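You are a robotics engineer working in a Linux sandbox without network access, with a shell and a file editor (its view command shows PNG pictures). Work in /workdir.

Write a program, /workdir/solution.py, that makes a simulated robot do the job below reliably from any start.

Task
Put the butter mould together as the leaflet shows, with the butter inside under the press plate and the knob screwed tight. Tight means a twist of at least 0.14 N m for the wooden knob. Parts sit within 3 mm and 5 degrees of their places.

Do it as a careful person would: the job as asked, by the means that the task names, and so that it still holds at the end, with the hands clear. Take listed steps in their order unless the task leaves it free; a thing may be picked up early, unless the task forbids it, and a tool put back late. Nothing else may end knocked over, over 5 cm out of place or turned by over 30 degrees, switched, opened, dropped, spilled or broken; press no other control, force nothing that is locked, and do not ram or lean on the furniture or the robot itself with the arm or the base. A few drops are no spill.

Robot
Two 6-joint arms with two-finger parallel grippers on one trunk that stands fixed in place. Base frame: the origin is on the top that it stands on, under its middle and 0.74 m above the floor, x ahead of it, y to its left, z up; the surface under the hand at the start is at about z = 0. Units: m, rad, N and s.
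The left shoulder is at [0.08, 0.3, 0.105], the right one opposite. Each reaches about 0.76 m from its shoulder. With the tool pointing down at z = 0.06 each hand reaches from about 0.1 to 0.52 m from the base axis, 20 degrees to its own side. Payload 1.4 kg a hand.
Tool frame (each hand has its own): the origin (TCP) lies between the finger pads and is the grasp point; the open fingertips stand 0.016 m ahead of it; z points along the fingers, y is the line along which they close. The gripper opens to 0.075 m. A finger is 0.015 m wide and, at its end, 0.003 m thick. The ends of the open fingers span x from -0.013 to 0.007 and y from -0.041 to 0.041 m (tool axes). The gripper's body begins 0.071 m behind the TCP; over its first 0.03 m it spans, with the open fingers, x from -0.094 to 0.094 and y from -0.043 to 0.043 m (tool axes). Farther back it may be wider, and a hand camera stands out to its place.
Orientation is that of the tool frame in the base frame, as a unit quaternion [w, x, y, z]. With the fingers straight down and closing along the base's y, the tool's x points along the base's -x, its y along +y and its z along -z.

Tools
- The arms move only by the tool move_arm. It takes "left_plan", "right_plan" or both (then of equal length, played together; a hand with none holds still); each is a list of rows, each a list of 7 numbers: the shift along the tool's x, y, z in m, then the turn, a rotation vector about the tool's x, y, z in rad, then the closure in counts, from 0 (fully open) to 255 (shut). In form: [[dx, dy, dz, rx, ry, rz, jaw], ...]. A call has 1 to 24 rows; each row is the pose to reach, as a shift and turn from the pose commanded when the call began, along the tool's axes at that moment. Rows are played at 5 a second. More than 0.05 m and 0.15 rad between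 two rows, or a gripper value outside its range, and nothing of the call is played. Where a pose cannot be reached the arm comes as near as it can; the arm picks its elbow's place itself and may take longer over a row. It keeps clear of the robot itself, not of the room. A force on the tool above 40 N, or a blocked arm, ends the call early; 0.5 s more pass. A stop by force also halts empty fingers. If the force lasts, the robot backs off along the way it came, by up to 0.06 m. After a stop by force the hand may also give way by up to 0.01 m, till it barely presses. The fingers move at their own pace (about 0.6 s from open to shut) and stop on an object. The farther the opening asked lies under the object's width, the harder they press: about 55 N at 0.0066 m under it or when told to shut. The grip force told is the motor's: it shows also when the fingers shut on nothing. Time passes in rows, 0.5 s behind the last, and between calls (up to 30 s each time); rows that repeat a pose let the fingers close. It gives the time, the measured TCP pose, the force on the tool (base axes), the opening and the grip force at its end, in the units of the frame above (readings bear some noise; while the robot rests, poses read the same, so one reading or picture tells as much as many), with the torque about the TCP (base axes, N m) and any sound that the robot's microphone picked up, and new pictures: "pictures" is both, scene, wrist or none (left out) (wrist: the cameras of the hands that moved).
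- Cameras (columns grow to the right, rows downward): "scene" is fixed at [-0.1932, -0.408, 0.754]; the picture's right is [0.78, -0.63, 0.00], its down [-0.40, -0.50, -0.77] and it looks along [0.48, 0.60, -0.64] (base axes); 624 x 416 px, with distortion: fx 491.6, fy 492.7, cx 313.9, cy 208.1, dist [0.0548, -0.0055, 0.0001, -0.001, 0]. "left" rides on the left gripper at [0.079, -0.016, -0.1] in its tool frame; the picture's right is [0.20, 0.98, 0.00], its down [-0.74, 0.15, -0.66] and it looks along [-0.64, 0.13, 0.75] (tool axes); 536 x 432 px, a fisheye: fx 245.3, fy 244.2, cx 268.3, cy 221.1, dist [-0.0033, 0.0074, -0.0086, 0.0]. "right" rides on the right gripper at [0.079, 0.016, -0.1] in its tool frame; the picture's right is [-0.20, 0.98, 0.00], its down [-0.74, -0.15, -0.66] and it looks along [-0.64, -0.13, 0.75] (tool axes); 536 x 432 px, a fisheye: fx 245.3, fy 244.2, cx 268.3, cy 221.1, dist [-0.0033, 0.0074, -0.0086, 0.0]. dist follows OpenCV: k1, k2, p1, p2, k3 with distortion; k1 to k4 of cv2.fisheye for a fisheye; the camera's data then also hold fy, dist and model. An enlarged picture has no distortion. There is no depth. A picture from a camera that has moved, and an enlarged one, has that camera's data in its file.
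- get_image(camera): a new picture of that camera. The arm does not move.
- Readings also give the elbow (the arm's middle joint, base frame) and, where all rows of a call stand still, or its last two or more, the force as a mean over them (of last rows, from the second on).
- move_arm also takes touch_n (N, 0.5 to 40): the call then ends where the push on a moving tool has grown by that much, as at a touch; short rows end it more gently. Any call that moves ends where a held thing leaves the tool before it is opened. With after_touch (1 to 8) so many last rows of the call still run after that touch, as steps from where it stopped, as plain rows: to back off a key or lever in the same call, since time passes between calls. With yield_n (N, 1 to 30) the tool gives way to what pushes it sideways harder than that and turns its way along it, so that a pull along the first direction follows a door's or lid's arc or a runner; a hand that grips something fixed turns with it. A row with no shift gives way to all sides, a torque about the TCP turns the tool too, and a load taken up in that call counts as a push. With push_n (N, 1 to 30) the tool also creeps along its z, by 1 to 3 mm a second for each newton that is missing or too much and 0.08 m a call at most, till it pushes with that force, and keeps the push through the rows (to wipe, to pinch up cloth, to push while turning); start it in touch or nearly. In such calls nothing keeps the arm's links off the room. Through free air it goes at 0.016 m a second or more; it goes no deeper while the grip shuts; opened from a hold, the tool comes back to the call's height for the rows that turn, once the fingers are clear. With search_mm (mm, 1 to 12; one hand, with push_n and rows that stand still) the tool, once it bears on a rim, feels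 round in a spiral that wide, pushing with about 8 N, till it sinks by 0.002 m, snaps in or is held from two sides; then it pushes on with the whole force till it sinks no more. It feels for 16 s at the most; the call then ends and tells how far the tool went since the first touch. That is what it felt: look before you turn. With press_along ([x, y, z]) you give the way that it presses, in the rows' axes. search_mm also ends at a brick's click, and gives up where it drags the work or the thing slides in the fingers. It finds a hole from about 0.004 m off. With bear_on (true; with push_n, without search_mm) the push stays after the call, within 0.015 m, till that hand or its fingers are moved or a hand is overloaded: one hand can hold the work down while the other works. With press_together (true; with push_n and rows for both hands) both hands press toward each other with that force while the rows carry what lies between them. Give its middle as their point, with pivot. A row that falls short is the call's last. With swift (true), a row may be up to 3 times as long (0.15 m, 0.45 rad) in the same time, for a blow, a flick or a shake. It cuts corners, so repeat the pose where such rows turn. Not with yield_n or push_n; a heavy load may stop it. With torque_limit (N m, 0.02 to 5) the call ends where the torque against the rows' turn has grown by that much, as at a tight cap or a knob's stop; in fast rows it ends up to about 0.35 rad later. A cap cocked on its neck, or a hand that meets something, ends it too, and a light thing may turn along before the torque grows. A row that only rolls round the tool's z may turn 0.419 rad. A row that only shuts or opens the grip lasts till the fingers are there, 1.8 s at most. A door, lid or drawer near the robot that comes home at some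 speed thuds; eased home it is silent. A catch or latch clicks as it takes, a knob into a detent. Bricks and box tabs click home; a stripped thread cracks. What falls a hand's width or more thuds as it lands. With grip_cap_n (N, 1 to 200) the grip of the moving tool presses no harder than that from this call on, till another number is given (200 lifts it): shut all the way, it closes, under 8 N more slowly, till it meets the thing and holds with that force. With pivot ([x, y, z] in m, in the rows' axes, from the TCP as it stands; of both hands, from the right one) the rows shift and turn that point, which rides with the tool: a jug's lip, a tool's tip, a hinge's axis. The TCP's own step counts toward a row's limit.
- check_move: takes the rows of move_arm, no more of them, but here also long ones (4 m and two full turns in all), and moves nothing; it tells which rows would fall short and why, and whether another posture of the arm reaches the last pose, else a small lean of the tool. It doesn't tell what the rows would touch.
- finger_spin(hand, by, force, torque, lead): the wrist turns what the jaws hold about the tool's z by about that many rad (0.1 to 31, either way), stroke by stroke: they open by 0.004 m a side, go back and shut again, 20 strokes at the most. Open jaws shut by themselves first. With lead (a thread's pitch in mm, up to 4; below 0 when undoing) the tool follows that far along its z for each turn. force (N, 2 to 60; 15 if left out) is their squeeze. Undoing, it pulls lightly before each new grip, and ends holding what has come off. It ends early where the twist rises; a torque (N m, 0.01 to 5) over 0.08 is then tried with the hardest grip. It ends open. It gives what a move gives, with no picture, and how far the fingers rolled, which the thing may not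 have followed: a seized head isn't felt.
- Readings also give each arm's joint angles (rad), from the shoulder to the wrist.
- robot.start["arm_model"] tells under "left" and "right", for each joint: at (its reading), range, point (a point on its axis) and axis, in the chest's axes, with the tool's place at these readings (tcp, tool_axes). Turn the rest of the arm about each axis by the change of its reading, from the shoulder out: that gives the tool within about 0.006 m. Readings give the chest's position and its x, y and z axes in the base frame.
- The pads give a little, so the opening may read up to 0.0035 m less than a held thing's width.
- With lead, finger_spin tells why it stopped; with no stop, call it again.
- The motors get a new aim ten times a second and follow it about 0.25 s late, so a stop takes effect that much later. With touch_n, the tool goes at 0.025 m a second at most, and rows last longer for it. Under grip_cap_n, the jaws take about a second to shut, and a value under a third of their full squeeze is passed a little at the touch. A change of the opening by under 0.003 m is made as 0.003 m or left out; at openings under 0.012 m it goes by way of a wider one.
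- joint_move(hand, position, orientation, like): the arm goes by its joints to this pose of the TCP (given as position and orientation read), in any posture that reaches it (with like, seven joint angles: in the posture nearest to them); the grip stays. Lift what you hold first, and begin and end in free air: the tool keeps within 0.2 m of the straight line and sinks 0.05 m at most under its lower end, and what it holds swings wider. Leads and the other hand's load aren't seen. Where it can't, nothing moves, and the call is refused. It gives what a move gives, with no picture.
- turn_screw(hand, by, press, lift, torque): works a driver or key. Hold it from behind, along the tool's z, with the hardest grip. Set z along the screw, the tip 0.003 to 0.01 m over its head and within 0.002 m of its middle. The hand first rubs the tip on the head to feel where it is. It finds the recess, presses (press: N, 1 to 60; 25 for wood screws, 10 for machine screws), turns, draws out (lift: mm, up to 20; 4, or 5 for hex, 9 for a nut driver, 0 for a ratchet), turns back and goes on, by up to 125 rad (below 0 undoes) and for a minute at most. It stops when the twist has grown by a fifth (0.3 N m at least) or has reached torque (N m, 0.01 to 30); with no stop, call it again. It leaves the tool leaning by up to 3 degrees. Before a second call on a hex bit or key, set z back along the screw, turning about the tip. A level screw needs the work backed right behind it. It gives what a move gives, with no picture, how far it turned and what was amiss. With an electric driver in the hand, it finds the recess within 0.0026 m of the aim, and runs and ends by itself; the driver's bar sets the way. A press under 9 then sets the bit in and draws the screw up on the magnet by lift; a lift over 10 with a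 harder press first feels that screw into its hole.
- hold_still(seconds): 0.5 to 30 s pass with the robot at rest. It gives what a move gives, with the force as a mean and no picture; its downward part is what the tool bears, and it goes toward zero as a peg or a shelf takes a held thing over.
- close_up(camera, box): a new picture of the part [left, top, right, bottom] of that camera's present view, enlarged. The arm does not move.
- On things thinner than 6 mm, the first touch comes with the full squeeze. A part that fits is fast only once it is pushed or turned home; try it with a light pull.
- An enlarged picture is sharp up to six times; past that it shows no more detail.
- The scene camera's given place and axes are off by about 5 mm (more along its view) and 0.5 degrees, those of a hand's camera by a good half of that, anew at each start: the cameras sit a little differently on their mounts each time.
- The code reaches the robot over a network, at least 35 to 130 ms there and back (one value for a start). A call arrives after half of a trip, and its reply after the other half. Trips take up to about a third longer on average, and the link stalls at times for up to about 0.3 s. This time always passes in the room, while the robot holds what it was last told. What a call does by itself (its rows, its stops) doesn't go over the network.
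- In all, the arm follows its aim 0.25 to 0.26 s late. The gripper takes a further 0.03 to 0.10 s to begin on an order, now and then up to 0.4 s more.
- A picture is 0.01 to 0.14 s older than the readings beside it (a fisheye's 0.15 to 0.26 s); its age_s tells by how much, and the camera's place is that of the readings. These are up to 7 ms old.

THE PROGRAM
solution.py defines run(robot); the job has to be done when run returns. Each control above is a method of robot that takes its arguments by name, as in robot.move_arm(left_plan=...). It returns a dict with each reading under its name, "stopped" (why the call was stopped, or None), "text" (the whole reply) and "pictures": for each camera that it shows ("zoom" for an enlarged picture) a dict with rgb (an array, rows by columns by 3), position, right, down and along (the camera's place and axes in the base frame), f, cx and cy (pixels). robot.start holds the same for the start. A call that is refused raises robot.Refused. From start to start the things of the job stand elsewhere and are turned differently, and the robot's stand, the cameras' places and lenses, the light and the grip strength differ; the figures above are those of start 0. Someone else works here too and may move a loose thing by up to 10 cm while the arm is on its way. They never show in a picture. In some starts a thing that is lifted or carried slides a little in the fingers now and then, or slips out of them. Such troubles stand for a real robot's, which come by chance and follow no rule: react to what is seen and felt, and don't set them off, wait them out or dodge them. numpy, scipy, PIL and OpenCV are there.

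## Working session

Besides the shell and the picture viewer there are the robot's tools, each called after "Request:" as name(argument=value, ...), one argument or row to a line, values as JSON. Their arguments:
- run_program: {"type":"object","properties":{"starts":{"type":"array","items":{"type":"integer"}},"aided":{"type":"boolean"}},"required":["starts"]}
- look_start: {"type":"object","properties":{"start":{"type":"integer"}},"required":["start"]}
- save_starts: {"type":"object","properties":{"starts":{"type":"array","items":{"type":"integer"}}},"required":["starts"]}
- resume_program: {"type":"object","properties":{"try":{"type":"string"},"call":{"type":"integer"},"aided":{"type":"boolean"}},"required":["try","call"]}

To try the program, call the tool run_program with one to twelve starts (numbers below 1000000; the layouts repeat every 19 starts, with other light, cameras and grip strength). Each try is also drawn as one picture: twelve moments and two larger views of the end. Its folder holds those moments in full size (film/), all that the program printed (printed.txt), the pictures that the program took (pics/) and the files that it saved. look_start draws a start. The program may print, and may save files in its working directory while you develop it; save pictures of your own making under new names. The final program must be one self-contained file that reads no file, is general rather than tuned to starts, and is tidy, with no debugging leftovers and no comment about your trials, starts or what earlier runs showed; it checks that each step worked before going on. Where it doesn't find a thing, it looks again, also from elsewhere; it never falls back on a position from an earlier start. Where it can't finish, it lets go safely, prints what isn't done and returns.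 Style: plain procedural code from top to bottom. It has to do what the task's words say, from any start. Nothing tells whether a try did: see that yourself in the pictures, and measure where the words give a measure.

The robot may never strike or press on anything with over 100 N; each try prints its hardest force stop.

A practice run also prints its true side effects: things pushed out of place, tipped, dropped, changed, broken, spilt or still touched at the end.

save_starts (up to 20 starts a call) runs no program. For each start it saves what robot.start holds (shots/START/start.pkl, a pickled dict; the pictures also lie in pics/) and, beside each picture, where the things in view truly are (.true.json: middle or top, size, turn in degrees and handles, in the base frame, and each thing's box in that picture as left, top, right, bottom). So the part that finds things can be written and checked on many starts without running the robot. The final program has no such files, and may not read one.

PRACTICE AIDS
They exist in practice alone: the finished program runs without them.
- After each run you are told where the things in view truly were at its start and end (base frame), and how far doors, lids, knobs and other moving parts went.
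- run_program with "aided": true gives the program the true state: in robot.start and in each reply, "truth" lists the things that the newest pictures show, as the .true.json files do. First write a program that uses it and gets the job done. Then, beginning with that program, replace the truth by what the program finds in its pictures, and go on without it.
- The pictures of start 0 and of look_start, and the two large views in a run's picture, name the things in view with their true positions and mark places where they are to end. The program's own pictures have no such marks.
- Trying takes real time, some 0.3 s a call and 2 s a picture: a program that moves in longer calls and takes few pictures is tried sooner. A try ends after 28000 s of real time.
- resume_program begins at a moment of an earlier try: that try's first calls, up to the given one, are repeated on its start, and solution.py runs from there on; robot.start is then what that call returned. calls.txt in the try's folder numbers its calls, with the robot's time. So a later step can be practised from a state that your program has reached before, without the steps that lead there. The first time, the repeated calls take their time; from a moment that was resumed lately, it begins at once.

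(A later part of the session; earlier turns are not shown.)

```bash
cd /workdir; cat src/f_survey.py
```

```text
# ---------------------------------------------------------------- the first look round

AREA = (0.07, 0.66, -0.62, 0.72)
HOME = (0.0, 0.34, 0.11)
ERROR_SPREAD = np.r_[np.array([0.8, 0.5, 0.5, 3, 2.5, 2.5]) * DEG, [3 * MM] * 6, [0.35 * DEG] * 3]

# Where each hand stands to look round: bearing, radius, height, roll and lean.
STATIONS = ((0.1, 0.38, 0.16, 0.0, 0.2), (0.3, 0.35, 0.155, 1.2, 0.08), (0.8, 0.38, 0.165, 0.0, 0.2),
            (0.9, 0.21, 0.15, 0.0, 0.0), (0.0, 0.2, 0.15, 0.0, 0.0), (-0.9, 0.22, 0.15, 0.0, 0.0),
            (-0.75, 0.34, 0.15, 0.9, 0.05), (-0.1, 0.35, 0.15, -1.4, 0.06))


def make_thing(kind, T=None, on=None):
    """A thing on the table; floor is the height of what it lies flat on, None where that isn't known."""
    return SimpleNamespace(kind=kind, shape=SHAPES[kind], pose=shift(0.3) if T is None else T, lost=T is None, on=on,
                           floor=0.01 if on else 0.004 * (kind == 'butter'), checked=False, blocked=False)


def upright_rests(thing):
    """The poses, but for its place, in which a thing may stand at first."""
    return flat(0, 0, thing.floor, np.arange(0, 0.1 if thing.kind == 'knob' else np.pi, 7.5 * DEG))


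def look_round(world, stations, thing=None):
    """Views from some stations, given as (arm, hand pose); with an enlarged picture of a thing, if one is given."""
    views = []
    for arm, T in stations:
        rest(world, partner(world, arm))
        follow(world, arm, way_to(arm, T))
        views.append(close_view(world, arm, thing) if thing else look(world, arm))
    return views


def finger_tips(width):
    return np.array([(0.0059, side * (width / 2 + 0.0015), 0.0144) for side in (-1, 1)])


def find_finger_tips(arm, views):
    """Pixels of the open fingers' tips, dark against the brightest that the views show behind them."""
    bright = np.max([view['pictures'][0]['rgb'].max(2) for view in views], 0).astype(np.float32)
    tips = []
    for u, v in project(views[0]['pictures'][0], moved(inv(arm.mount), finger_tips(OPEN))).round().astype(int):
        patch = cv2.resize(bright[v - 22:v + 26, u - 24:u + 24], None, fx=4, fy=4, interpolation=cv2.INTER_CUBIC)
        dark = patch < (np.percentile(patch, 3) + np.median(patch[:100])) / 2
        labels = cv2.connectedComponents(dark.astype(np.uint8))[1]
        rows, columns = np.nonzero(labels == np.bincount(labels[-1][labels[-1] > 0], minlength=2).argmax())
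        tips.append((np.array([columns[rows < rows.min() + 8].mean(), rows.min()]) + 0.5) / 4 + (u - 24.5, v - 22.5))
    return np.array(tips)


def sighting(view, thing, found):
    """What a fit tells of the camera's pose against a thing, and how much that weighs."""
    seen = inv(view['camera']) @ found['pose']
    R, lever = seen[:3, :3].T, inv(seen)[:3, 3]
    carry = np.block([[R, np.cross(lever, R.T).T], [np.zeros((3, 3)), R]])
    doubt = 4 * inv(found['information'] + np.diag(spread(100, 100) ** -2)) + carry * spread(0.5, 0.15) ** 2 @ carry.T
    return SimpleNamespace(arm=view['arm'], joints=view['joints'], thing=thing, back=inv(seen),
                           weight=inv(np.linalg.cholesky(doubt)))


def adjust(arm, errors):
    """Gives an arm its errors: joint offsets, the hand's shift at the home pose, the camera's step off its mount."""
    home = backward(arm, station(arm, *HOME))
    arm.offsets, arm.mount = errors[:6], arm.given_mount @ from_step(errors[9:])
    arm.shift = errors[6:9] + (forward(arm, home) - forward(arm, home + arm.offsets))[:3, 3]


def calibrate(world, views, sightings):
    """Settles the arms' errors and the sighted things' places together."""
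    things = [t for t in world.things if any(s.thing is t for s in sightings)]
    places = np.array([t.pose for t in things]).reshape(-1, 4, 4)

    def misfits(x, tolerance):
        for thing, T in zip(things, places @ flat(x[30::3], x[31::3], 0, x[32::3])):
            thing.pose = T
        parts = [x[30:] / 0.1]
        for arm, errors in zip(world.arms, x[:30].reshape(2, 15)):
            adjust(arm, errors)
            tips = project(arm.lens, moved(inv(arm.mount), finger_tips(OPEN)))
            parts += [errors / ERROR_SPREAD, np.arcsinh(2 * (tips - arm.tips)).ravel()]
            own = [s for s in sightings if s.arm is arm]
            if own:
                cameras = hand_at(arm, np.array([s.joints for s in own])) @ arm.mount
                off = [s.back for s in own] @ inv(cameras) @ [s.thing.pose for s in own]
                steps = np.c_[off[:, :3, 3], Rotation.from_matrix(off[:, :3, :3]).as_rotvec()]
                miss = np.einsum('nij,nj->ni', [s.weight for s in own], steps)
                size = (miss ** 2).sum(1, keepdims=True) / tolerance ** 2 + 1e-9
                parts.append((miss * np.sqrt(np.log1p(size) / size)).ravel())
        return np.concatenate(parts)

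    x = np.zeros(30 + 3 * len(things))
    for tolerance in (30, 10, 3):
        x = least_squares(misfits, x, args=(tolerance,), x_scale=0.01, max_nfev=15).x
    misfits(x, tolerance)
    for view in views:
        posed(view)


def first_sightings(world, views, thing):
    """Finds a thing in each view on its own, as the arms are not calibrated yet, and keeps what agrees."""
    hits = []
    for view in views:
        y = view['camera'][1, 3]
        area = (AREA[0], 0.58, max(AREA[2], y - 0.36), min(AREA[3], y + 0.36))
        for score, T in find([view], thing.shape, upright_rests(thing), area, standing(world), 1, spread(4, 2.5)):
            if score > 0.3:
                found = fit(view, thing.shape, T, spread(10, 3.5))
                if found['match'] > 0.5:
                    hits.append((score * found['match'], view, found))
    if not hits:
        return []
    places = np.array([found['pose'][:2, 3] for _, _, found in hits])
    agree = np.linalg.norm(places[:, None] - places, axis=-1) < 0.05
    scores = np.array([hit[0] for hit in hits])
    best = (agree @ scores + scores).argmax()
    yaw = yaw_of(hits[best][2]['pose'])
    thing.pose, thing.lost = flat(*places[agree[best]].mean(0), thing.floor, yaw), False
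    sightings = []
    for _, view, found in itertools.compress(hits, agree[best]):
        if np.cos(yaw_of(found['pose']) - yaw) < 0:
            found = fit(view, thing.shape, found['pose'] @ turn(2, np.pi), spread(10, 3.5), widely=False)
        if found['match'] > 0.5:
            sightings.append(sighting(view, thing, found))
    return sightings


def all_sightings(world, views, thing, T):
    """Fits a thing near T in every view that shows it well."""
    fits = [(view, fit(view, thing.shape, T, spread(4, 1.2), standing(world, thing))) for view in views]
    return [sighting(view, thing, found) for view, found in fits if found['match'] > 0.5 and found['count'] > 25]


def survey(world):
    """Looks round with both hands, calibrates the arms and finds the things."""
    views = []
    for arm in world.arms:
        own = look_round(world, [(arm, station(arm, *where)) for where in STATIONS])
        rest(world, arm)
        arm.lens, arm.table, arm.tips = own[0]['pictures'][0], table_tint(own), find_finger_tips(arm, own)
        views += own
    kinds = ['base', 'sides', 'ends', 'butter', 'knob', 'plate']
    world.things = [make_thing(kind) for kind in kinds]
    calibrate(world, views, [s for thing in world.things for s in first_sightings(world, views, thing)])
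    world.things = [make_thing(kind) for kind in kinds + ['clamp', 'clamp']]
    sightings = []
    for thing in world.things:
        jitter = spread((4, 4, 0), (0, 0, 3))
        for score, T in find(views, thing.shape, upright_rests(thing), AREA, standing(world), 2, jitter):
            own = all_sightings(world, views, thing, T) if score > 0.2 and thing.lost else []
            if own:
                thing.pose, thing.lost = T, False
                sightings += own
    calibrate(world, views, sightings)
    pickle.dump([bare(v) for v in views], open('survey.pkl', 'wb')) if KEEP[0] else 0  #dbg


def take_stock(world):
    """Notes the mould, the boards in their holders, the butter's dish, and how far the free table surely reaches."""
    world.mould = world.things[0]
    world.extent = [t.pose[:2, 3] for t in world.things] + [arm.points[0, :2] for arm in world.arms]
    for thing in list(world.things):
        if thing.kind in ('sides', 'ends'):
            board = thing.kind[:-1]
            thing.kind, thing.shape = board + ' holder', SHAPES[board + ' holder']
            world.things += [make_thing(board) if thing.lost else make_thing(board, thing.pose @ slot, thing)
                             for slot in IN_HOLDER]
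        if thing.kind == 'butter' and not thing.lost:
            world.things.append(make_thing('dish', shift(z=-thing.floor) @ thing.pose))


# ---------------------------------------------------------------- keeping track of things

def lose(thing):
    thing.lost = True
    return Trouble(f'the {thing.kind} is not where it was')


def relocate(world, thing, T):
    """Gives a thing a new pose; what stands on it goes along."""
    for other in world.things:
        if other.on is thing:
            relocate(world, other, T @ inv(thing.pose) @ other.pose)
    for arm in world.arms:
        if arm.holds is thing:
            arm.grip = inv(hand_pose(arm)) @ T
    thing.pose = T


SEEN = 0.2  # a thing that is there has at least this share of its edges borne out


def fit_resting(world, view, thing, T):
    """Fits a thing that lies about at T."""
    upward = abs(T[2, :3]) > 0.7
    if thing.floor is None:
        return fit(view, thing.shape, T, spread(np.where(upward, 0.3, 3), 2), standing(world, thing))
    doubt = spread(np.where(upward, 1.5, 3), np.where(upward, 1.3, 0.5))
    return fit(view, thing.shape, levelled(thing, T, thing.floor), doubt, standing(world, thing))


def refit(world, view, thing):
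    """Corrects a thing's pose from a view; tells whether it is still there."""
    found = fit_resting(world, view, thing, thing.pose)
    if thing is not world.mould:  #dbg
        print('  refit', thing.kind, '%.2f %.2f' % (found['match'], weakest(found)), found['count'], mmdeg(inv(thing.pose) @ found['pose']))  #dbg
        keep('refit', view, thing.kind, thing.pose, thing.floor, standing(world, thing), world.robot.truth)  #dbg
        snap(view, [(thing.shape, found['pose'])], 'refit_' + thing.kind[:5])  #dbg
    else:  #dbg
        print(' mould %.2f %.2f' % (found['match'], weakest(found)), end='')  #dbg
    if found['match'] > SEEN:
        relocate(world, thing, found['pose'])
    return found['match'] > SEEN


def check_ends(world, view, thing):
    """Corrects the pose of a thing that has been pushed along itself, so that most of its edges still fit."""
    whole = dict(view, pictures=view['pictures'][:1])
    along = thing.pose[:3, 0] * (1, 1, 0)
    fits = [fit_resting(world, whole, thing, shift(*step * along) @ thing.pose)
            for step in (0, -0.02, 0.02, -0.04, 0.04)]
    best = np.argmax([weakest(found) + 0.1 * (k == 0) for k, found in enumerate(fits)])
    if best:
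        print('NUDGED', thing.kind, ['%.2f' % weakest(f) for f in fits])  #dbg
        relocate(world, thing, fits[best]['pose'])


def turned_otherwise(world, view, part):
    """Tells a part's pose from those that look nearly alike; true if it was mistaken."""
    poses = [T for T in look_alikes(part, part.pose) if not part.on or T[2, 2] > 0.9] or [part.pose]
    fits = [fit_resting(world, view, part, T) for T in poses]
    T = fits[np.argmax([evidence(found) + 4 * (k == 0) for k, found in enumerate(fits)])]['pose']
    print('  alike', ['%.0f' % evidence(f) for f in fits])  #dbg
    if part.kind == 'side':
        own, other = (fit(view, SHAPES['grooves'], P, spread(0.05, 0.02), standing(world, part), widely=False)['match']
                      for P in (T, T @ turn(2, np.pi)))
        print('  grooves %.2f %.2f' % (own, other))  #dbg
        T = T @ turn(2, np.pi * (other > max(own, 0.33)))
    mistaken = np.linalg.norm(to_step(inv(part.pose) @ T)[3:]) > 1
    if mistaken:
        relocate(world, part, righted(part, T))
    part.checked = True
    return mistaken


def unlikeliness(views, shape, T, others):
    """What speaks against a pose: it floats or is sunk in, another thing fills it, or paper lies all round it."""
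    edges, outward = shape['point'][::3], (shape['face1'] + shape['face2'])[::3]
    adrift = max(0, abs(clearance([T], edges, others) - 0.002) - 0.005)
    inner, halo = moved(T, edges - 0.004 * outward), moved(T, edges + 0.02 * unit(edges - shape['middle']))
    taken = any((gap_to(other, moved(inv(P), inner[::3])) < 0).mean() > 0.5 for other, P in others)
    paper = [0.0]
    for view in views:
        picture = view['pictures'][0]
        pixels = project(picture, moved(inv(view['camera']), halo[unhidden(view, halo, [])]))
        paper += list(material_at(materials(view, picture), COLOUR['white'], pixels[in_picture(picture, pixels)]))
    return 20 * adrift + 0.5 * taken + max(0, np.mean(paper) - 0.2) * (shape['colour'][0] != COLOUR['yellow'])


def fit_in_all(world, views, thing, T):
    """Fits a thing near T to several views together; gives the pose and how well they bear it out."""
    others = standing(world, thing)
    for doubt in (spread(5, 4), spread(2.5, 1.5)):
        fits = [found for view in views if (found := fit(view, thing.shape, T, doubt, others))['count'] > 20]
        if not fits:
            return SimpleNamespace(pose=T, match=0.0, score=0.0, evidence=0.0)
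        prior, least = np.diag(doubt ** -2), np.diag(spread(1, 0.3) ** 2)
        weights = [found['match'] ** 4 * inv(4 * inv(found['information'] + prior) + least) for found in fits]
        pull = sum(weight @ to_step(inv(T) @ found['pose']) for weight, found in zip(weights, fits))
        T = T @ from_step(np.linalg.solve(sum(weights) + 1e-3 * np.eye(6), pull))
    match = sum(found['match'] * found['count'] for found in fits) / (40 + sum(found['count'] for found in fits))
    score = (match + weakest(*fits)) / 2 - unlikeliness(views, thing.shape, T, others)
    return SimpleNamespace(pose=T, match=match, score=score, evidence=sum(map(evidence, fits)))


def any_rests(thing):
    """Poses, but for its place, in which a fallen thing may lie: flat on the table, or aslant on something."""
    count = 3000
    aslant = RANDOM.random(count) < 0.6
    poses = flat(0, 0, 0, RANDOM.uniform(0, 2 * np.pi, count)) @ turn(0, aslant * RANDOM.normal(0, 0.4, count))
    poses = poses @ turn(2, RANDOM.uniform(0, 2 * np.pi, count)) @ RANDOM.choice(QUARTER_TURNS, count)
    poses = poses @ shift(*-thing.shape['middle'])
    floors = aslant * RANDOM.choice([0, 0, 0, 0.012, 0.024, 0.04, 0.06, 0.08], count)
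    poses[:, 2, 3] += floors - moved(poses, thing.shape['corners'])[..., 2].min(1)
    return poses


def search(world, views, thing, area):
    """The pose of a thing that the views bear out best."""
    if thing is world.mould:
        rests, jitter = turn(2, np.arange(0, 2 * np.pi, 7.5 * DEG)), spread((4, 4, 0), (0, 0, 3))
    else:
        rests, jitter = any_rests(thing), spread(5, 6)
    others = standing(world, thing)
    same_colour = [(shape, T) for shape, T in others if shape['colour'][0] == thing.shape['colour'][0]]
    poses = [T for masks in (others, same_colour)
             for _, T in find(views, thing.shape, rests, area, masks, 12, jitter)[:5]]
    if thing.kind in PLACES and not world.mould.lost:
        poses += [world.mould.pose @ place for place in world.places[thing.kind]]
        poses += [holder.pose @ slot for holder in world.things if holder.kind == thing.kind + ' holder'
                  for slot in IN_HOLDER]
        poses += [levelled(thing, thing.pose, floor) for floor in (0, 0.024)]
    fits = [fit_in_all(world, views, thing, T) for T in poses + [thing.pose]]
    print('  search', ['%.2f' % f.score for f in fits])  #dbg
    length = np.ptp(thing.shape['corners'][:, 0])
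    steps = [way * step for step in np.arange(0.02, 0.45 * length, 0.02) for way in (1, -1)]
    fits += [fit_in_all(world, views, thing, found.pose @ shift(step))
             for found in sorted(fits, key=lambda found: -found.match)[:3] for step in steps]
    best = max(fits, key=lambda found: found.score)
    size = np.linalg.norm(thing.shape['corners'] - thing.shape['middle'], axis=1).max()
    for reach in np.linspace(0.025, 0.004, 16 if best.score > 0.45 else 40):
        step = from_step(RANDOM.normal(size=6) * np.repeat([0.003, reach / size], 3))
        tried = RANDOM.choice(look_alikes(thing, best.pose)) @ about(thing.shape['middle'], step)
        best = max(best, fit_in_all(world, views, thing, tried), key=lambda found: found.score)
    alikes = [fit_in_all(world, views, thing, T) for T in look_alikes(thing, best.pose)]
    ALL[:] = fits + alikes  #dbg
    rivals = [found for found in alikes if found.score > best.score - 0.1]
    best = max(rivals or [best], key=lambda found: found.evidence)
    print('SEEK', thing.kind, len(views), '%.2f (%.2f)' % (best.score, best.match), best.pose[:3, 3] * 1e3, best.pose[2, :3], true_near(world, thing, best.pose))  #dbg
    keep_seek(world, views, thing, area, best.pose)  #dbg
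    return best


def stations_near(world, thing):
    """Three stations with a near and clear view of a thing's place, each with the hand rolled another way."""
    points = moved(thing.pose, thing.shape['middle']) + box_corners((-20, 20, -20, 20, 0, 10))
    hand, stations = hand_shape(OPEN), []
    for roll in (-1.3, 0, 1.3):
        options = []
        for arm, bearing, radius in itertools.product(world.arms, np.arange(-1, 1.2, 0.1), np.arange(0.2, 0.385, 0.03)):
            T = station(arm, bearing, radius, 0.15, roll, max(0, 3 * (radius - 0.3)))
            seen = moved(inv(T @ arm.mount), points)
            clear = in_picture(arm.lens, project(arm.lens, seen), 40)
            clear &= ~hidden_by(hand, moved(inv(T), points), arm.mount[:3, 3])
            if slack(arm, T) > 0.03:
                options.append(((clear / np.linalg.norm(seen, axis=1)).sum() * RANDOM.uniform(0.8, 1), arm, T))
        stations.append(max(options, key=lambda option: option[0])[1:])
    return sorted(stations, key=lambda pair: pair[0].hand)


def search_near(world, thing, radius):
    """Looks for a thing within a radius of the place that it is thought to have."""
    x, y = thing.pose[:2, 3]
    views = look_round(world, stations_near(world, thing), thing if radius < 0.1 else None)
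    return search(world, views, thing, (x - radius, x + radius, y - radius, y + radius))


def note_holder(world, thing):
    """Ties a board that is found standing in a slot to its holder again."""
    middle = thing.shape['middle']
    for holder, slot, angle in itertools.product(world.things, IN_HOLDER, (0, np.pi)):
        T = holder.pose @ slot @ turn(2, angle)
        off = inv(T) @ thing.pose
        in_slot = off[1, 1] > 0.95 and abs(moved(off, middle) - middle).max() < 0.005
        if in_slot and holder.kind == thing.kind + ' holder':
            thing.pose, thing.on, thing.floor = T, holder, slot[2, 3]


def seek(world, thing):
    """Finds a lost thing: first near its last place, then all over the table; each find gets a closer look."""
    for other in world.things:
        if other.floor is not None and not other.on:
            relocate(world, other, levelled(other, other.pose, other.floor))
    for attempt, least_score in enumerate((0.38, 0.3, 0.25)):
        if attempt:
            turned_by = (attempt - 1) * np.array([0.25, -0.03, 0, -0.4, 0])
            stations = [(arm, station(arm, *(where + turned_by))) for arm in world.arms for where in STATIONS]
            thing.pose = search(world, look_round(world, stations), thing, AREA).pose
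        else:
            thing.pose = search_near(world, thing, 0.2).pose
        found = search_near(world, thing, 0.06)
        T = found.pose
        if found.score > least_score:
            lies_flat = abs(T[2, :3]).max() > 0.995 and moved(T, thing.shape['corners'])[:, 2].min() < 0.004
            thing.floor, thing.on = 0.0 if lies_flat else None, None
            thing.lost = thing.checked = thing.blocked = False
            T = levelled(thing, T, 0) if lies_flat else T
            thing.pose = T if thing is world.mould else righted(thing, T)
            note_holder(world, thing)
            return
    raise Trouble(f'the {thing.kind} is nowhere to be seen')
```

```bash
cd /workdir; cat src/g_task.py
```

```text
# ---------------------------------------------------------------- picking up

def in_plane(T):
    """The share of a small step in the tool frame that a part can make between the fingers."""
    return from_step(to_step(T) * (1, 0, 1, 0, 1, 0))


def squeeze(world, arm, part, grasp):
    """Shuts the fingers on a part, on the butter only as far as it takes to carry it; tells whether they hold it."""
    if part.kind != 'butter':
        set_fingers(world, arm, 0, grip_cap_n=200)
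        print('  width', arm.width, arm.force)  #dbg
        return abs(arm.width - grasp.width + 0.001) < 0.0035
    for depth in (0.0028, 0.004, 0.0055):
        # The fingers close in steps of a millimetre, and press most evenly when aimed just short of a step.
        set_fingers(world, arm, arm.width - round(arm.width - grasp.width + depth, 3) + 0.32 * MM)
        print('  width', arm.width, arm.force)  #dbg
        if arm.force > 2.8:
            return True
        set_fingers(world, arm, grasp.opening)
    return False


def take(world, arm, part, grasp):
    """Brings the open fingers round a part by sight, and shuts them on it."""
    arm.opening = grasp.opening
    hover, goal = grasp.skew @ grasp.hover, grasp.skew @ grasp.pose
    settle(world, arm, way_to(arm, part.pose @ hover))
    for attempt in range(3):
        view = close_view(world, arm, part)
        if not attempt:
            check_ends(world, view, part.on if part.on and part.on is not world.mould else part)
        if part.on:
            refit(world, view, part.on)
        if not refit(world, view, part):
            raise lose(part)
        if not part.checked and turned_otherwise(world, view, part):
            raise Trouble(f'the {part.kind} lies another way round')
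        if np.linalg.norm((part.pose @ hover - hand_pose(arm))[:3, 3]) < 0.004:
            break
        settle(world, arm, part.pose @ hover, 0.008)
    way = sweep(part.pose @ grasp.skew, grasp)
    feel(world, arm, way)
    if refit(world, close_view(world, arm, part), part):
        _, aside, ahead = (inv(hand_pose(arm)) @ part.pose @ goal)[:3, 3]
        print('  short', mmdeg(inv(hand_pose(arm)) @ part.pose @ goal), end='')  #dbg
        if abs(aside) > 0.0015 or ahead > 0.002:
            feel(world, arm, part.pose @ goal)
        print('  then', mmdeg(inv(hand_pose(arm)) @ part.pose @ goal), 'skew %.1f' % np.linalg.norm(to_step(grasp.skew)[3:]))  #dbg
        grip = in_plane(inv(hand_pose(arm)) @ part.pose @ grasp.pose) @ inv(grasp.pose)
        if squeeze(world, arm, part, grasp):
            arm.holds, arm.grasp, arm.grip = part, grasp, grip
            part.on = part.floor = None
            return
        set_fingers(world, arm, grasp.opening)
    feel(world, arm, way[::-1])
    raise lose(part)


def see_load(world, arm):
    """Measures how the part sits in the hand, where it may have slid; gives the view."""
    part = arm.holds
    view = look(world, arm)
    hand = hand_pose(arm)
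    guess = hand @ in_plane(arm.grip @ arm.grasp.pose) @ inv(arm.grasp.pose)
    points = moved(guess, part.shape['point'])
    reach = moved(arm.grip, part.shape['point'])[:, 0]
    enlarge(world, view, points[reach > reach.max() - 0.02])
    enlarge(world, view, points[reach > 0], 220)
    across = abs(arm.grip[1, :3]) > 0.7
    doubt = spread(np.where(across, 0.5, 3), np.where(across, 3, 0.3))
    keep('load', view, part.kind, guess, standing(world, part))  #dbg
    slides = [np.zeros(6)] + [spread((x, 0, z), (0, tilt, 0)) for x, z, tilt in
                              ((8, 0, 0), (-8, 0, 0), (0, 8, 0), (0, 0, 8), (0, 0, -8))]
    fits = [fit(view, part.shape, hand @ from_step(slide) @ inv(hand) @ guess, doubt, standing(world, part))
            for slide in slides]
    found = fits[np.argmax([found['match'] + weakest(found) + 0.1 * (k == 0) for k, found in enumerate(fits)])]
    print('  load %.2f' % found['match'], '' if found is fits[0] else 'SLID(%.2f)' % fits[0]['match'], mmdeg(inv(hand) @ found['pose'] @ arm.grasp.pose), end='')  #dbg
    relocate(world, part, found['pose'])
    return view


def recover(world, arm):
    """After a broken-off step, opens fingers that have shut on nothing to carry, and draws the arm off the robot."""
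    if not arm.holds and arm.force > 1.2:
        set_fingers(world, arm, min(OPEN, arm.width + 0.01))
    if arm.halted:
        arm.halted = False
        for ahead, aside, up in ((1, 0, 4), (0, 0, 4), (2.5, 0, 4), (4, 0, 3), (2, -2, 3), (2, 2, 3), (4, 0, 0)):
            aims = straight(arm.aim, shift(*np.array([ahead, aside * arm.side, up]) / 100) @ arm.aim, 7)[1:]
            if 'fall short' not in world.robot.check_move(**plan_of(arm, aims))['text']:
                print('ESCAPE', ahead, aside, up)  #dbg
                play(world, arm, aims)
                break


def let_go(world, arm, room=0.014):
    """Opens the fingers by this much and draws them off the part."""
    arm.holds = None
    set_fingers(world, arm, min(OPEN, arm.width + room))
    away = (hand_pose(arm) @ inv(arm.grasp.pose))[:3, :3] @ (arm.grasp.hover - arm.grasp.pose)[:3, 3]
    feel(world, arm, [lifted(arm, shift(*share * away) @ hand_pose(arm), 0) for share in np.linspace(0.15, 1.1, 7)])


def hand_over(world, plan):
    """Holds the part out, and lets the other hand take it from the top."""
    giver, part = plan.arm, plan.arm.holds
    follow(world, giver, way_to(giver, plan.meeting @ inv(giver.grip)))
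    see_load(world, giver)
    settle(world, giver, plan.meeting @ inv(giver.grip), 0.008)
    take(world, partner(world, giver), part, plan.second)
    let_go(world, giver, 0.02)
    rest(world, giver)


# ---------------------------------------------------------------- putting down

def see_work(world, arm, place):
    """Measures the held part and the mould in one view; gives the part's pose against its place."""
    view = see_load(world, arm)
    if not refit(world, view, world.mould):
        raise lose(world.mould)
    off = inv(world.mould.pose @ place) @ arm.holds.pose
    print(' off', mmdeg(off), true_height(world, arm.holds, place))  #dbg
    keep('work', view, arm.holds.kind, world.mould.shape, world.mould.pose, place, arm.holds.pose, world.robot.truth)  #dbg
    snap(view, [(arm.holds.shape, arm.holds.pose), (world.mould.shape, world.mould.pose)], 'work_' + arm.holds.kind)  #dbg
    return off


def line_up(world, arm, place, start):
    """Brings the held part to the start of its way in, by sight."""
    corners = arm.holds.shape['corners']
    for _ in range(3):
        goal = within_reach(world, arm, place, start)[0]
        settle(world, arm, world.mould.pose @ place @ goal @ inv(arm.grip), 0.005)
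        if abs(moved(see_work(world, arm, place), corners) - moved(goal, corners)).max() < 0.004:
            return


def ease(world, arm, place, poses):
    """Takes the held part through poses against its place."""
    feel(world, arm, world.mould.pose @ place @ within_reach(world, arm, place, poses) @ inv(arm.grip))


def proud(part, off):
    """How high (mm) the highest corner of a part stands over its place."""
    corners = part.shape['corners']
    return (moved(off, corners) - corners)[:, 2].max() / MM


def sinking(top, bottom):
    """The poses, row by row, of a part that is lowered in its guides with a slight shake."""
    rows = np.arange(1, 19)
    heights = np.interp(rows, (0, 15), (top, bottom))
    return flat(0.7 * MM * np.sin(rows * np.pi / 2), MM * np.sin(rows * np.pi / 3), heights, 0)


def centre(world, arm, place):
    """Nudges the held part, which no guides hold to its place, till it is seen to hang right over it."""
    for _ in range(14):
        miss = moved(see_work(world, arm, place), arm.holds.shape['middle']) * (1, 1, 0)
        print('  miss', miss * 1e3)  #dbg
        if np.linalg.norm(miss) < 0.7 * MM:
            return
        nudge = (world.mould.pose @ place)[:3, :3] @ np.clip(-0.7 * miss, -MM, MM)
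        play(world, arm, np.array([shift(*nudge) @ arm.aim] * 2))


def insert(world, arm, place):
    """Feels the held part into its place, and lets go of it."""
    part = arm.holds
    _, found_way, bottom, _ = HEIGHTS[part.kind]
    way = entry(part, arm.grasp.pose)
    over = within_reach(world, arm, place, shift(z=0.005) @ way[0])[0]
    settle(world, arm, way_to(arm, lifted(arm, world.mould.pose @ place @ over @ inv(arm.grip), sag(arm))))
    see_work(world, arm, place)
    for aside in (0, 0, 1, -1, 1.5, -1.5):
        line_up(world, arm, place, way[0])
        ease(world, arm, place, shift(y=aside * MM) @ way)
        off = see_work(world, arm, place)
        print('TRIAL', part.kind, proud(part, off) < found_way, '%.1f' % proud(part, off), mmdeg(off), true_height(world, part, place))  #dbg
        if proud(part, off) < found_way:
            if way[-1, 2, 3] > (bottom + 1) * MM:
                ease(world, arm, place, sinking(way[-1, 2, 3], bottom * MM))
            if part.kind == 'butter':
                centre(world, arm, place)
            let_go(world, arm, 0.006 if part.kind == 'clamp' else 0.01)
            part.pose, part.on = shift(z=0.008 * (part.kind == 'knob')) @ world.mould.pose @ place, world.mould
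            return
        follow(world, arm, lifted(arm, hand_pose(arm), max(way[0, 2, 3] + 0.002 - off[2, 3], 0)), 0.005)
    raise Trouble(f'the {part.kind} does not go into its place')


def set_down(world, arm):
    """Stands the held part on a free spot, or lays it there if it is not held for that."""
    part, grasp = arm.holds, arm.grasp
    rest(world, partner(world, arm))
    held_side_up = max(QUARTER_TURNS, key=lambda R: R[2] @ (grasp.hover - grasp.pose)[:, 3])
    for lying in (np.eye(4), levelled(part, held_side_up, 0)):
        spots, onward = free_spots(world, part, lying)
        index = cheapest(effort(world, spots, [grasp])[HANDS.index(arm.hand), 0] + onward,
                         lambda k: has_room(world, part, spots[k], grasp, grasp.opening))
        if index:
            spot = spots[index]
            follow(world, arm, way_to(arm, shift(z=0.02 + sag(arm)) @ spot @ inv(arm.grip)))
            see_load(world, arm)
            settle(world, arm, shift(z=0.012) @ spot @ inv(arm.grip), 0.005)
            feel(world, arm, straight(shift(z=0.012), shift(z=-0.004), 9) @ spot @ inv(arm.grip))
            let_go(world, arm)
            part.pose, part.floor, part.checked = righted(part, levelled(part, spot, 0)), 0.0, False
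            print('\nSET DOWN', part.kind, spot[:3, 3] * 1e3, true_near(world, part, spot))  #dbg
            return
    raise Trouble(f'there is no room to set the {part.kind} down')


def lower_till_touch(world, arm):
    """Lowers the held part till it bears on what lies under it."""
    height = moved(arm.holds.pose, arm.holds.shape['corners'])[:, 2].min()
    way = straight(hand_pose(arm), shift(z=-height) @ hand_pose(arm), 20)
    play(world, arm, paced(arm, readings_at(arm, way), 0.005), touch_n=10)


def bring(world, part):
    """Takes a part to one of its places, or else into the hand that is to stand it up elsewhere."""
    plan = plan_for(world, part)
    arm = plan.arm
    print('pick', part.kind, arm.hand, 'pitch %.1f' % np.arccos(-.9999 * (part.pose @ plan.grasp.pose)[2, 2]), 'width', plan.grasp.width, 'handover' if plan.second else 'relay' if plan.place is None else '')  #dbg
    rest(world, partner(world, arm))
    take(world, arm, part, plan.grasp)
    follow(world, arm, lifted(arm, hand_pose(arm), 0.02), 0.005)
    if plan.second:
        hand_over(world, plan)
    if plan.place is not None:
        insert(world, arm, plan.place)


def inspect(world, arm, part, place):
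    """Measures a part that lies at its place; gives its pose against that place."""
    view = close_view(world, arm, part)
    enlarge(world, view, part.pose[:3, 3], 250)
    part.on, part.floor = world.mould, None
    if not refit(world, view, world.mould):
        raise lose(world.mould)
    loose = part.kind in ('side', 'knob')
    doubt = spread((2, 1.5, 3), (1, 2, 0.7)) if loose else spread((0.1, 1, 3), (0.3, 0.3, 0.7))
    guess = part.pose if loose else shift(z=(part.pose - world.mould.pose @ place)[2, 3]) @ world.mould.pose @ place
    found = fit(view, part.shape, guess, doubt, standing(world, part))
    off = inv(world.mould.pose @ place) @ found['pose']
    print('\nINSPECT', part.kind, '%.2f' % found['match'], found['count'], '%.1f' % proud(part, off), mmdeg(off), true_height(world, part, place))  #dbg
    keep('insp', view, part.kind, world.mould.shape, world.mould.pose, place, part.pose, world.robot.truth)  #dbg
    snap(view, [(part.shape, found['pose']), (world.mould.shape, world.mould.pose)], 'insp_' + part.kind)  #dbg
    if found['match'] < SEEN:
        raise lose(part)
    part.pose = found['pose']
    if part.kind == 'side' and turned_otherwise(world, view, part):
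        raise Trouble('the side stands the wrong way round')
    return off


# ---------------------------------------------------------------- screwing the knob on

PITCH = 0.00125
TWIST = 0.3  # N m: well over what counts as tight, and well under what turns the mould on the table
STEP = 0.13


def longest_stroke(world, knob):
    """The arm, and the hand's poses against the knob, that turn it clockwise by the most at a time."""
    best = (0, None, None)
    grasps = [grasp for grasp in usual_grasps(knob) if grasp.pose[1, 1] > 0.999]
    for arm, grasp in itertools.product(world.arms, grasps):
        poses = turn(2, -np.arange(0, 4 * np.pi, STEP)) @ grasp.pose
        room = slack(arm, flat(*knob.pose[:2, 3], world.mould.pose[2, 3] + 0.102, 0) @ poses)
        for fine, rows in itertools.groupby(range(len(poses)), (room > 0.05).item):
            rows = list(rows)[:25]
            worth = fine * len(rows) * (1 - 0.5 * np.arccos(-grasp.pose[2, 2]))
            if worth > best[0]:
                best = (worth, arm, poses[rows])
    if best[0] < 4:
        raise Trouble('neither hand can turn the knob')
    return best[1:]


def screw(world, knob, place):
    """Turns the knob down its stud, stroke by stroke, till it is tight; false if it doesn't catch the thread."""
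    arm, stroke = longest_stroke(world, knob)
    print('stroke', arm.hand, len(stroke), np.arccos(-stroke[0, 2, 2]))  #dbg
    rest(world, partner(world, arm))
    arm.opening = 0.05
    at, stops = len(stroke) // 2, 0
    settle(world, arm, way_to(arm, lifted(arm, flat(*knob.pose[:3, 3], 0) @ stroke[at], 0.04)))
    height = inspect(world, arm, knob, place)[2, 3]
    seat = flat(*knob.pose[:2, 3], (world.mould.pose @ place)[2, 3], 0)
    follow(world, arm, shift(z=height) @ seat @ stroke[at], 0.008)
    for strokes_left in reversed(range(round(110 / (STEP * len(stroke))))):
        poses = shift(z=height) @ seat @ stroke
        follow(world, arm, poses[at::-1])
        set_fingers(world, arm, 0, grip_cap_n=35)
        if abs(arm.width - 0.031) > 0.005:
            set_fingers(world, arm, 0.05)
            break
        if stops:
            poses = np.vstack([between(arm, a, b, 0.045) for a, b in zip(poses[:6], poses[1:])])
        reply = play(world, arm, forward(arm, readings_at(arm, shift(z=-0.002) @ poses[1:])), torque_limit=TWIST)
        at = np.argmin(abs(joints_at(arm, seat @ stroke)[:, 5] - arm.joints[5]))
        set_fingers(world, arm, 0.05)
        height = max(0, height - at * STEP / (2 * np.pi) * PITCH)
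        stops = stops + 1 if 'torque' in (reply['stopped'] or '') else 0
        print('  turned', at, stops, '%.1f' % (height / MM), reply[arm.hand + '_ft_torque'])  #dbg
        if stops == 2:
            break
    follow(world, arm, [lifted(arm, hand_pose(arm), rise) for rise in (0.015, 0.03, 0.04)], 0.006)
    knob.pose = shift(z=height) @ seat
    height = proud(knob, inspect(world, arm, knob, place))
    if not strokes_left and not stops and height > 6.5:
        return False
    if stops < 2 or height > 4:
        raise Trouble('the knob is not tight')
    return True


# ---------------------------------------------------------------- the job

def accept(world, part):
    """If a part lies at one of its places, checks it from near, and makes it a piece of the mould if it is home."""
    places, corners = turns_of(world, part.kind), part.shape['corners']
    gaps = np.linalg.norm(moved(world.mould.pose @ places, corners) - moved(part.pose, corners), axis=-1).max(1)
    if gaps.min() > 0.015 or part.kind == 'clamp' and not part.on:
        return False
    place = places[gaps.argmin()]
    arm = min(world.arms, key=lambda arm: np.linalg.norm((hand_pose(arm) - part.pose)[:3, 3]))
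    if np.linalg.norm((hand_pose(arm) - part.pose)[:2, 3]) > 0.03 or not part.on:
        grasps = usual_grasps(part)
        costs = effort(world, world.mould.pose @ place, [SimpleNamespace(pose=g.pose, hover=g.pose) for g in grasps])
        a, g, _ = np.unravel_index(costs.argmin(), costs.shape)
        arm = world.arms[a]
        rest(world, partner(world, arm))
        follow(world, arm, way_to(arm, lifted(arm, part.pose @ grasps[g].pose, CARRY + 0.01, hand_points(arm.width))))
    off = inspect(world, arm, part, place)
    if proud(part, off) > HEIGHTS[part.kind][3] or np.hypot(*off[:2, 3]) > 0.012:
        return False
    if part.kind == 'knob' and not screw(world, part, place):
        return False
    seated = place @ shift(*off[:2, 3]) if part.kind in ('butter', 'plate') else place
    if part.kind == 'plate':
        world.places['knob'] = [shift(*seated[:2, 3]) @ PLACES['knob'][0]]
    world.things = [thing for thing in world.things if thing is not part]
    world.places[part.kind] = [T for T in world.places[part.kind] if np.linalg.norm((T - place)[:3, 3]) > 0.01]
    world.mould.shape = combined([(world.mould.shape, np.eye(4)), (part.shape, seated)])
    return True


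def next_step(world, kind):
    """Does the next thing that it takes to get a part of this kind into the mould."""
    part = next(thing for thing in world.things if thing.kind == kind)
    holders = [arm for arm in world.arms if arm.holds]
    for arm in world.arms:
        recover(world, arm)
    if world.mould.lost:
        seek(world, world.mould)
    elif holders:
        set_down(world, holders[0])
    elif part.lost or part.blocked:
        seek(world, part)
    elif not accept(world, part):
        bring(world, part)


def went_well(step, world, *arguments):
    """Carries out a step; tells whether it went through."""
    try:
        step(world, *arguments)
    except (Trouble, world.robot.Refused, np.linalg.LinAlgError) as trouble:
        print(f'Trouble: {trouble}.')
        world.troubles += 1
        checkpoint(world, 'trouble%d' % world.robot.n, quiet=True) if hasattr(world.robot, 'n') else 0  #dbg
        return False
    return True


def assemble(world):
    """Puts the parts in, in the leaflet's order; gives up on a part after too many tries."""
    for kind in PLACES:
        for left in range(len(world.places[kind]), 0, -1):
            world.troubles = 0
            checkpoint(world, kind + str(left), quiet=True)  #dbg
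            for step in itertools.count():
                if len(world.places[kind]) < left:
                    break
                if world.troubles > LIMIT[0]: raise Trouble('limit')  #dbg
                if world.troubles > 10 or step > 30:
                    raise Trouble(f'the {kind} could not be put in')
                went_well(next_step, world, kind)


def stand_down(world):
    """Leaves both hands empty and out of the way."""
    for arm in world.arms:
        for step in (set_down, set_down, lower_till_touch, let_go):
            if arm.holds:
                went_well(step, world, arm)
        went_well(recover, world, arm)
        went_well(rest, world, arm)


def make_world(robot):
    return SimpleNamespace(robot=robot, arms=[make_arm(robot.start, hand) for hand in HANDS], things=[],
                           places=dict(PLACES), troubles=0)


def run(robot):
    robot = Counted(robot)  #dbg
    world = make_world(robot)
    if went_well(survey, world) or went_well(survey, world):
        take_stock(world)
        went_well(assemble, world)
    stand_down(world)
    undone = [f'{kind} ({len(places)})' for kind, places in world.places.items() if places]
    print('Not done: ' + ', '.join(undone) if undone else 'The mould is together and the knob is tight.')
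```

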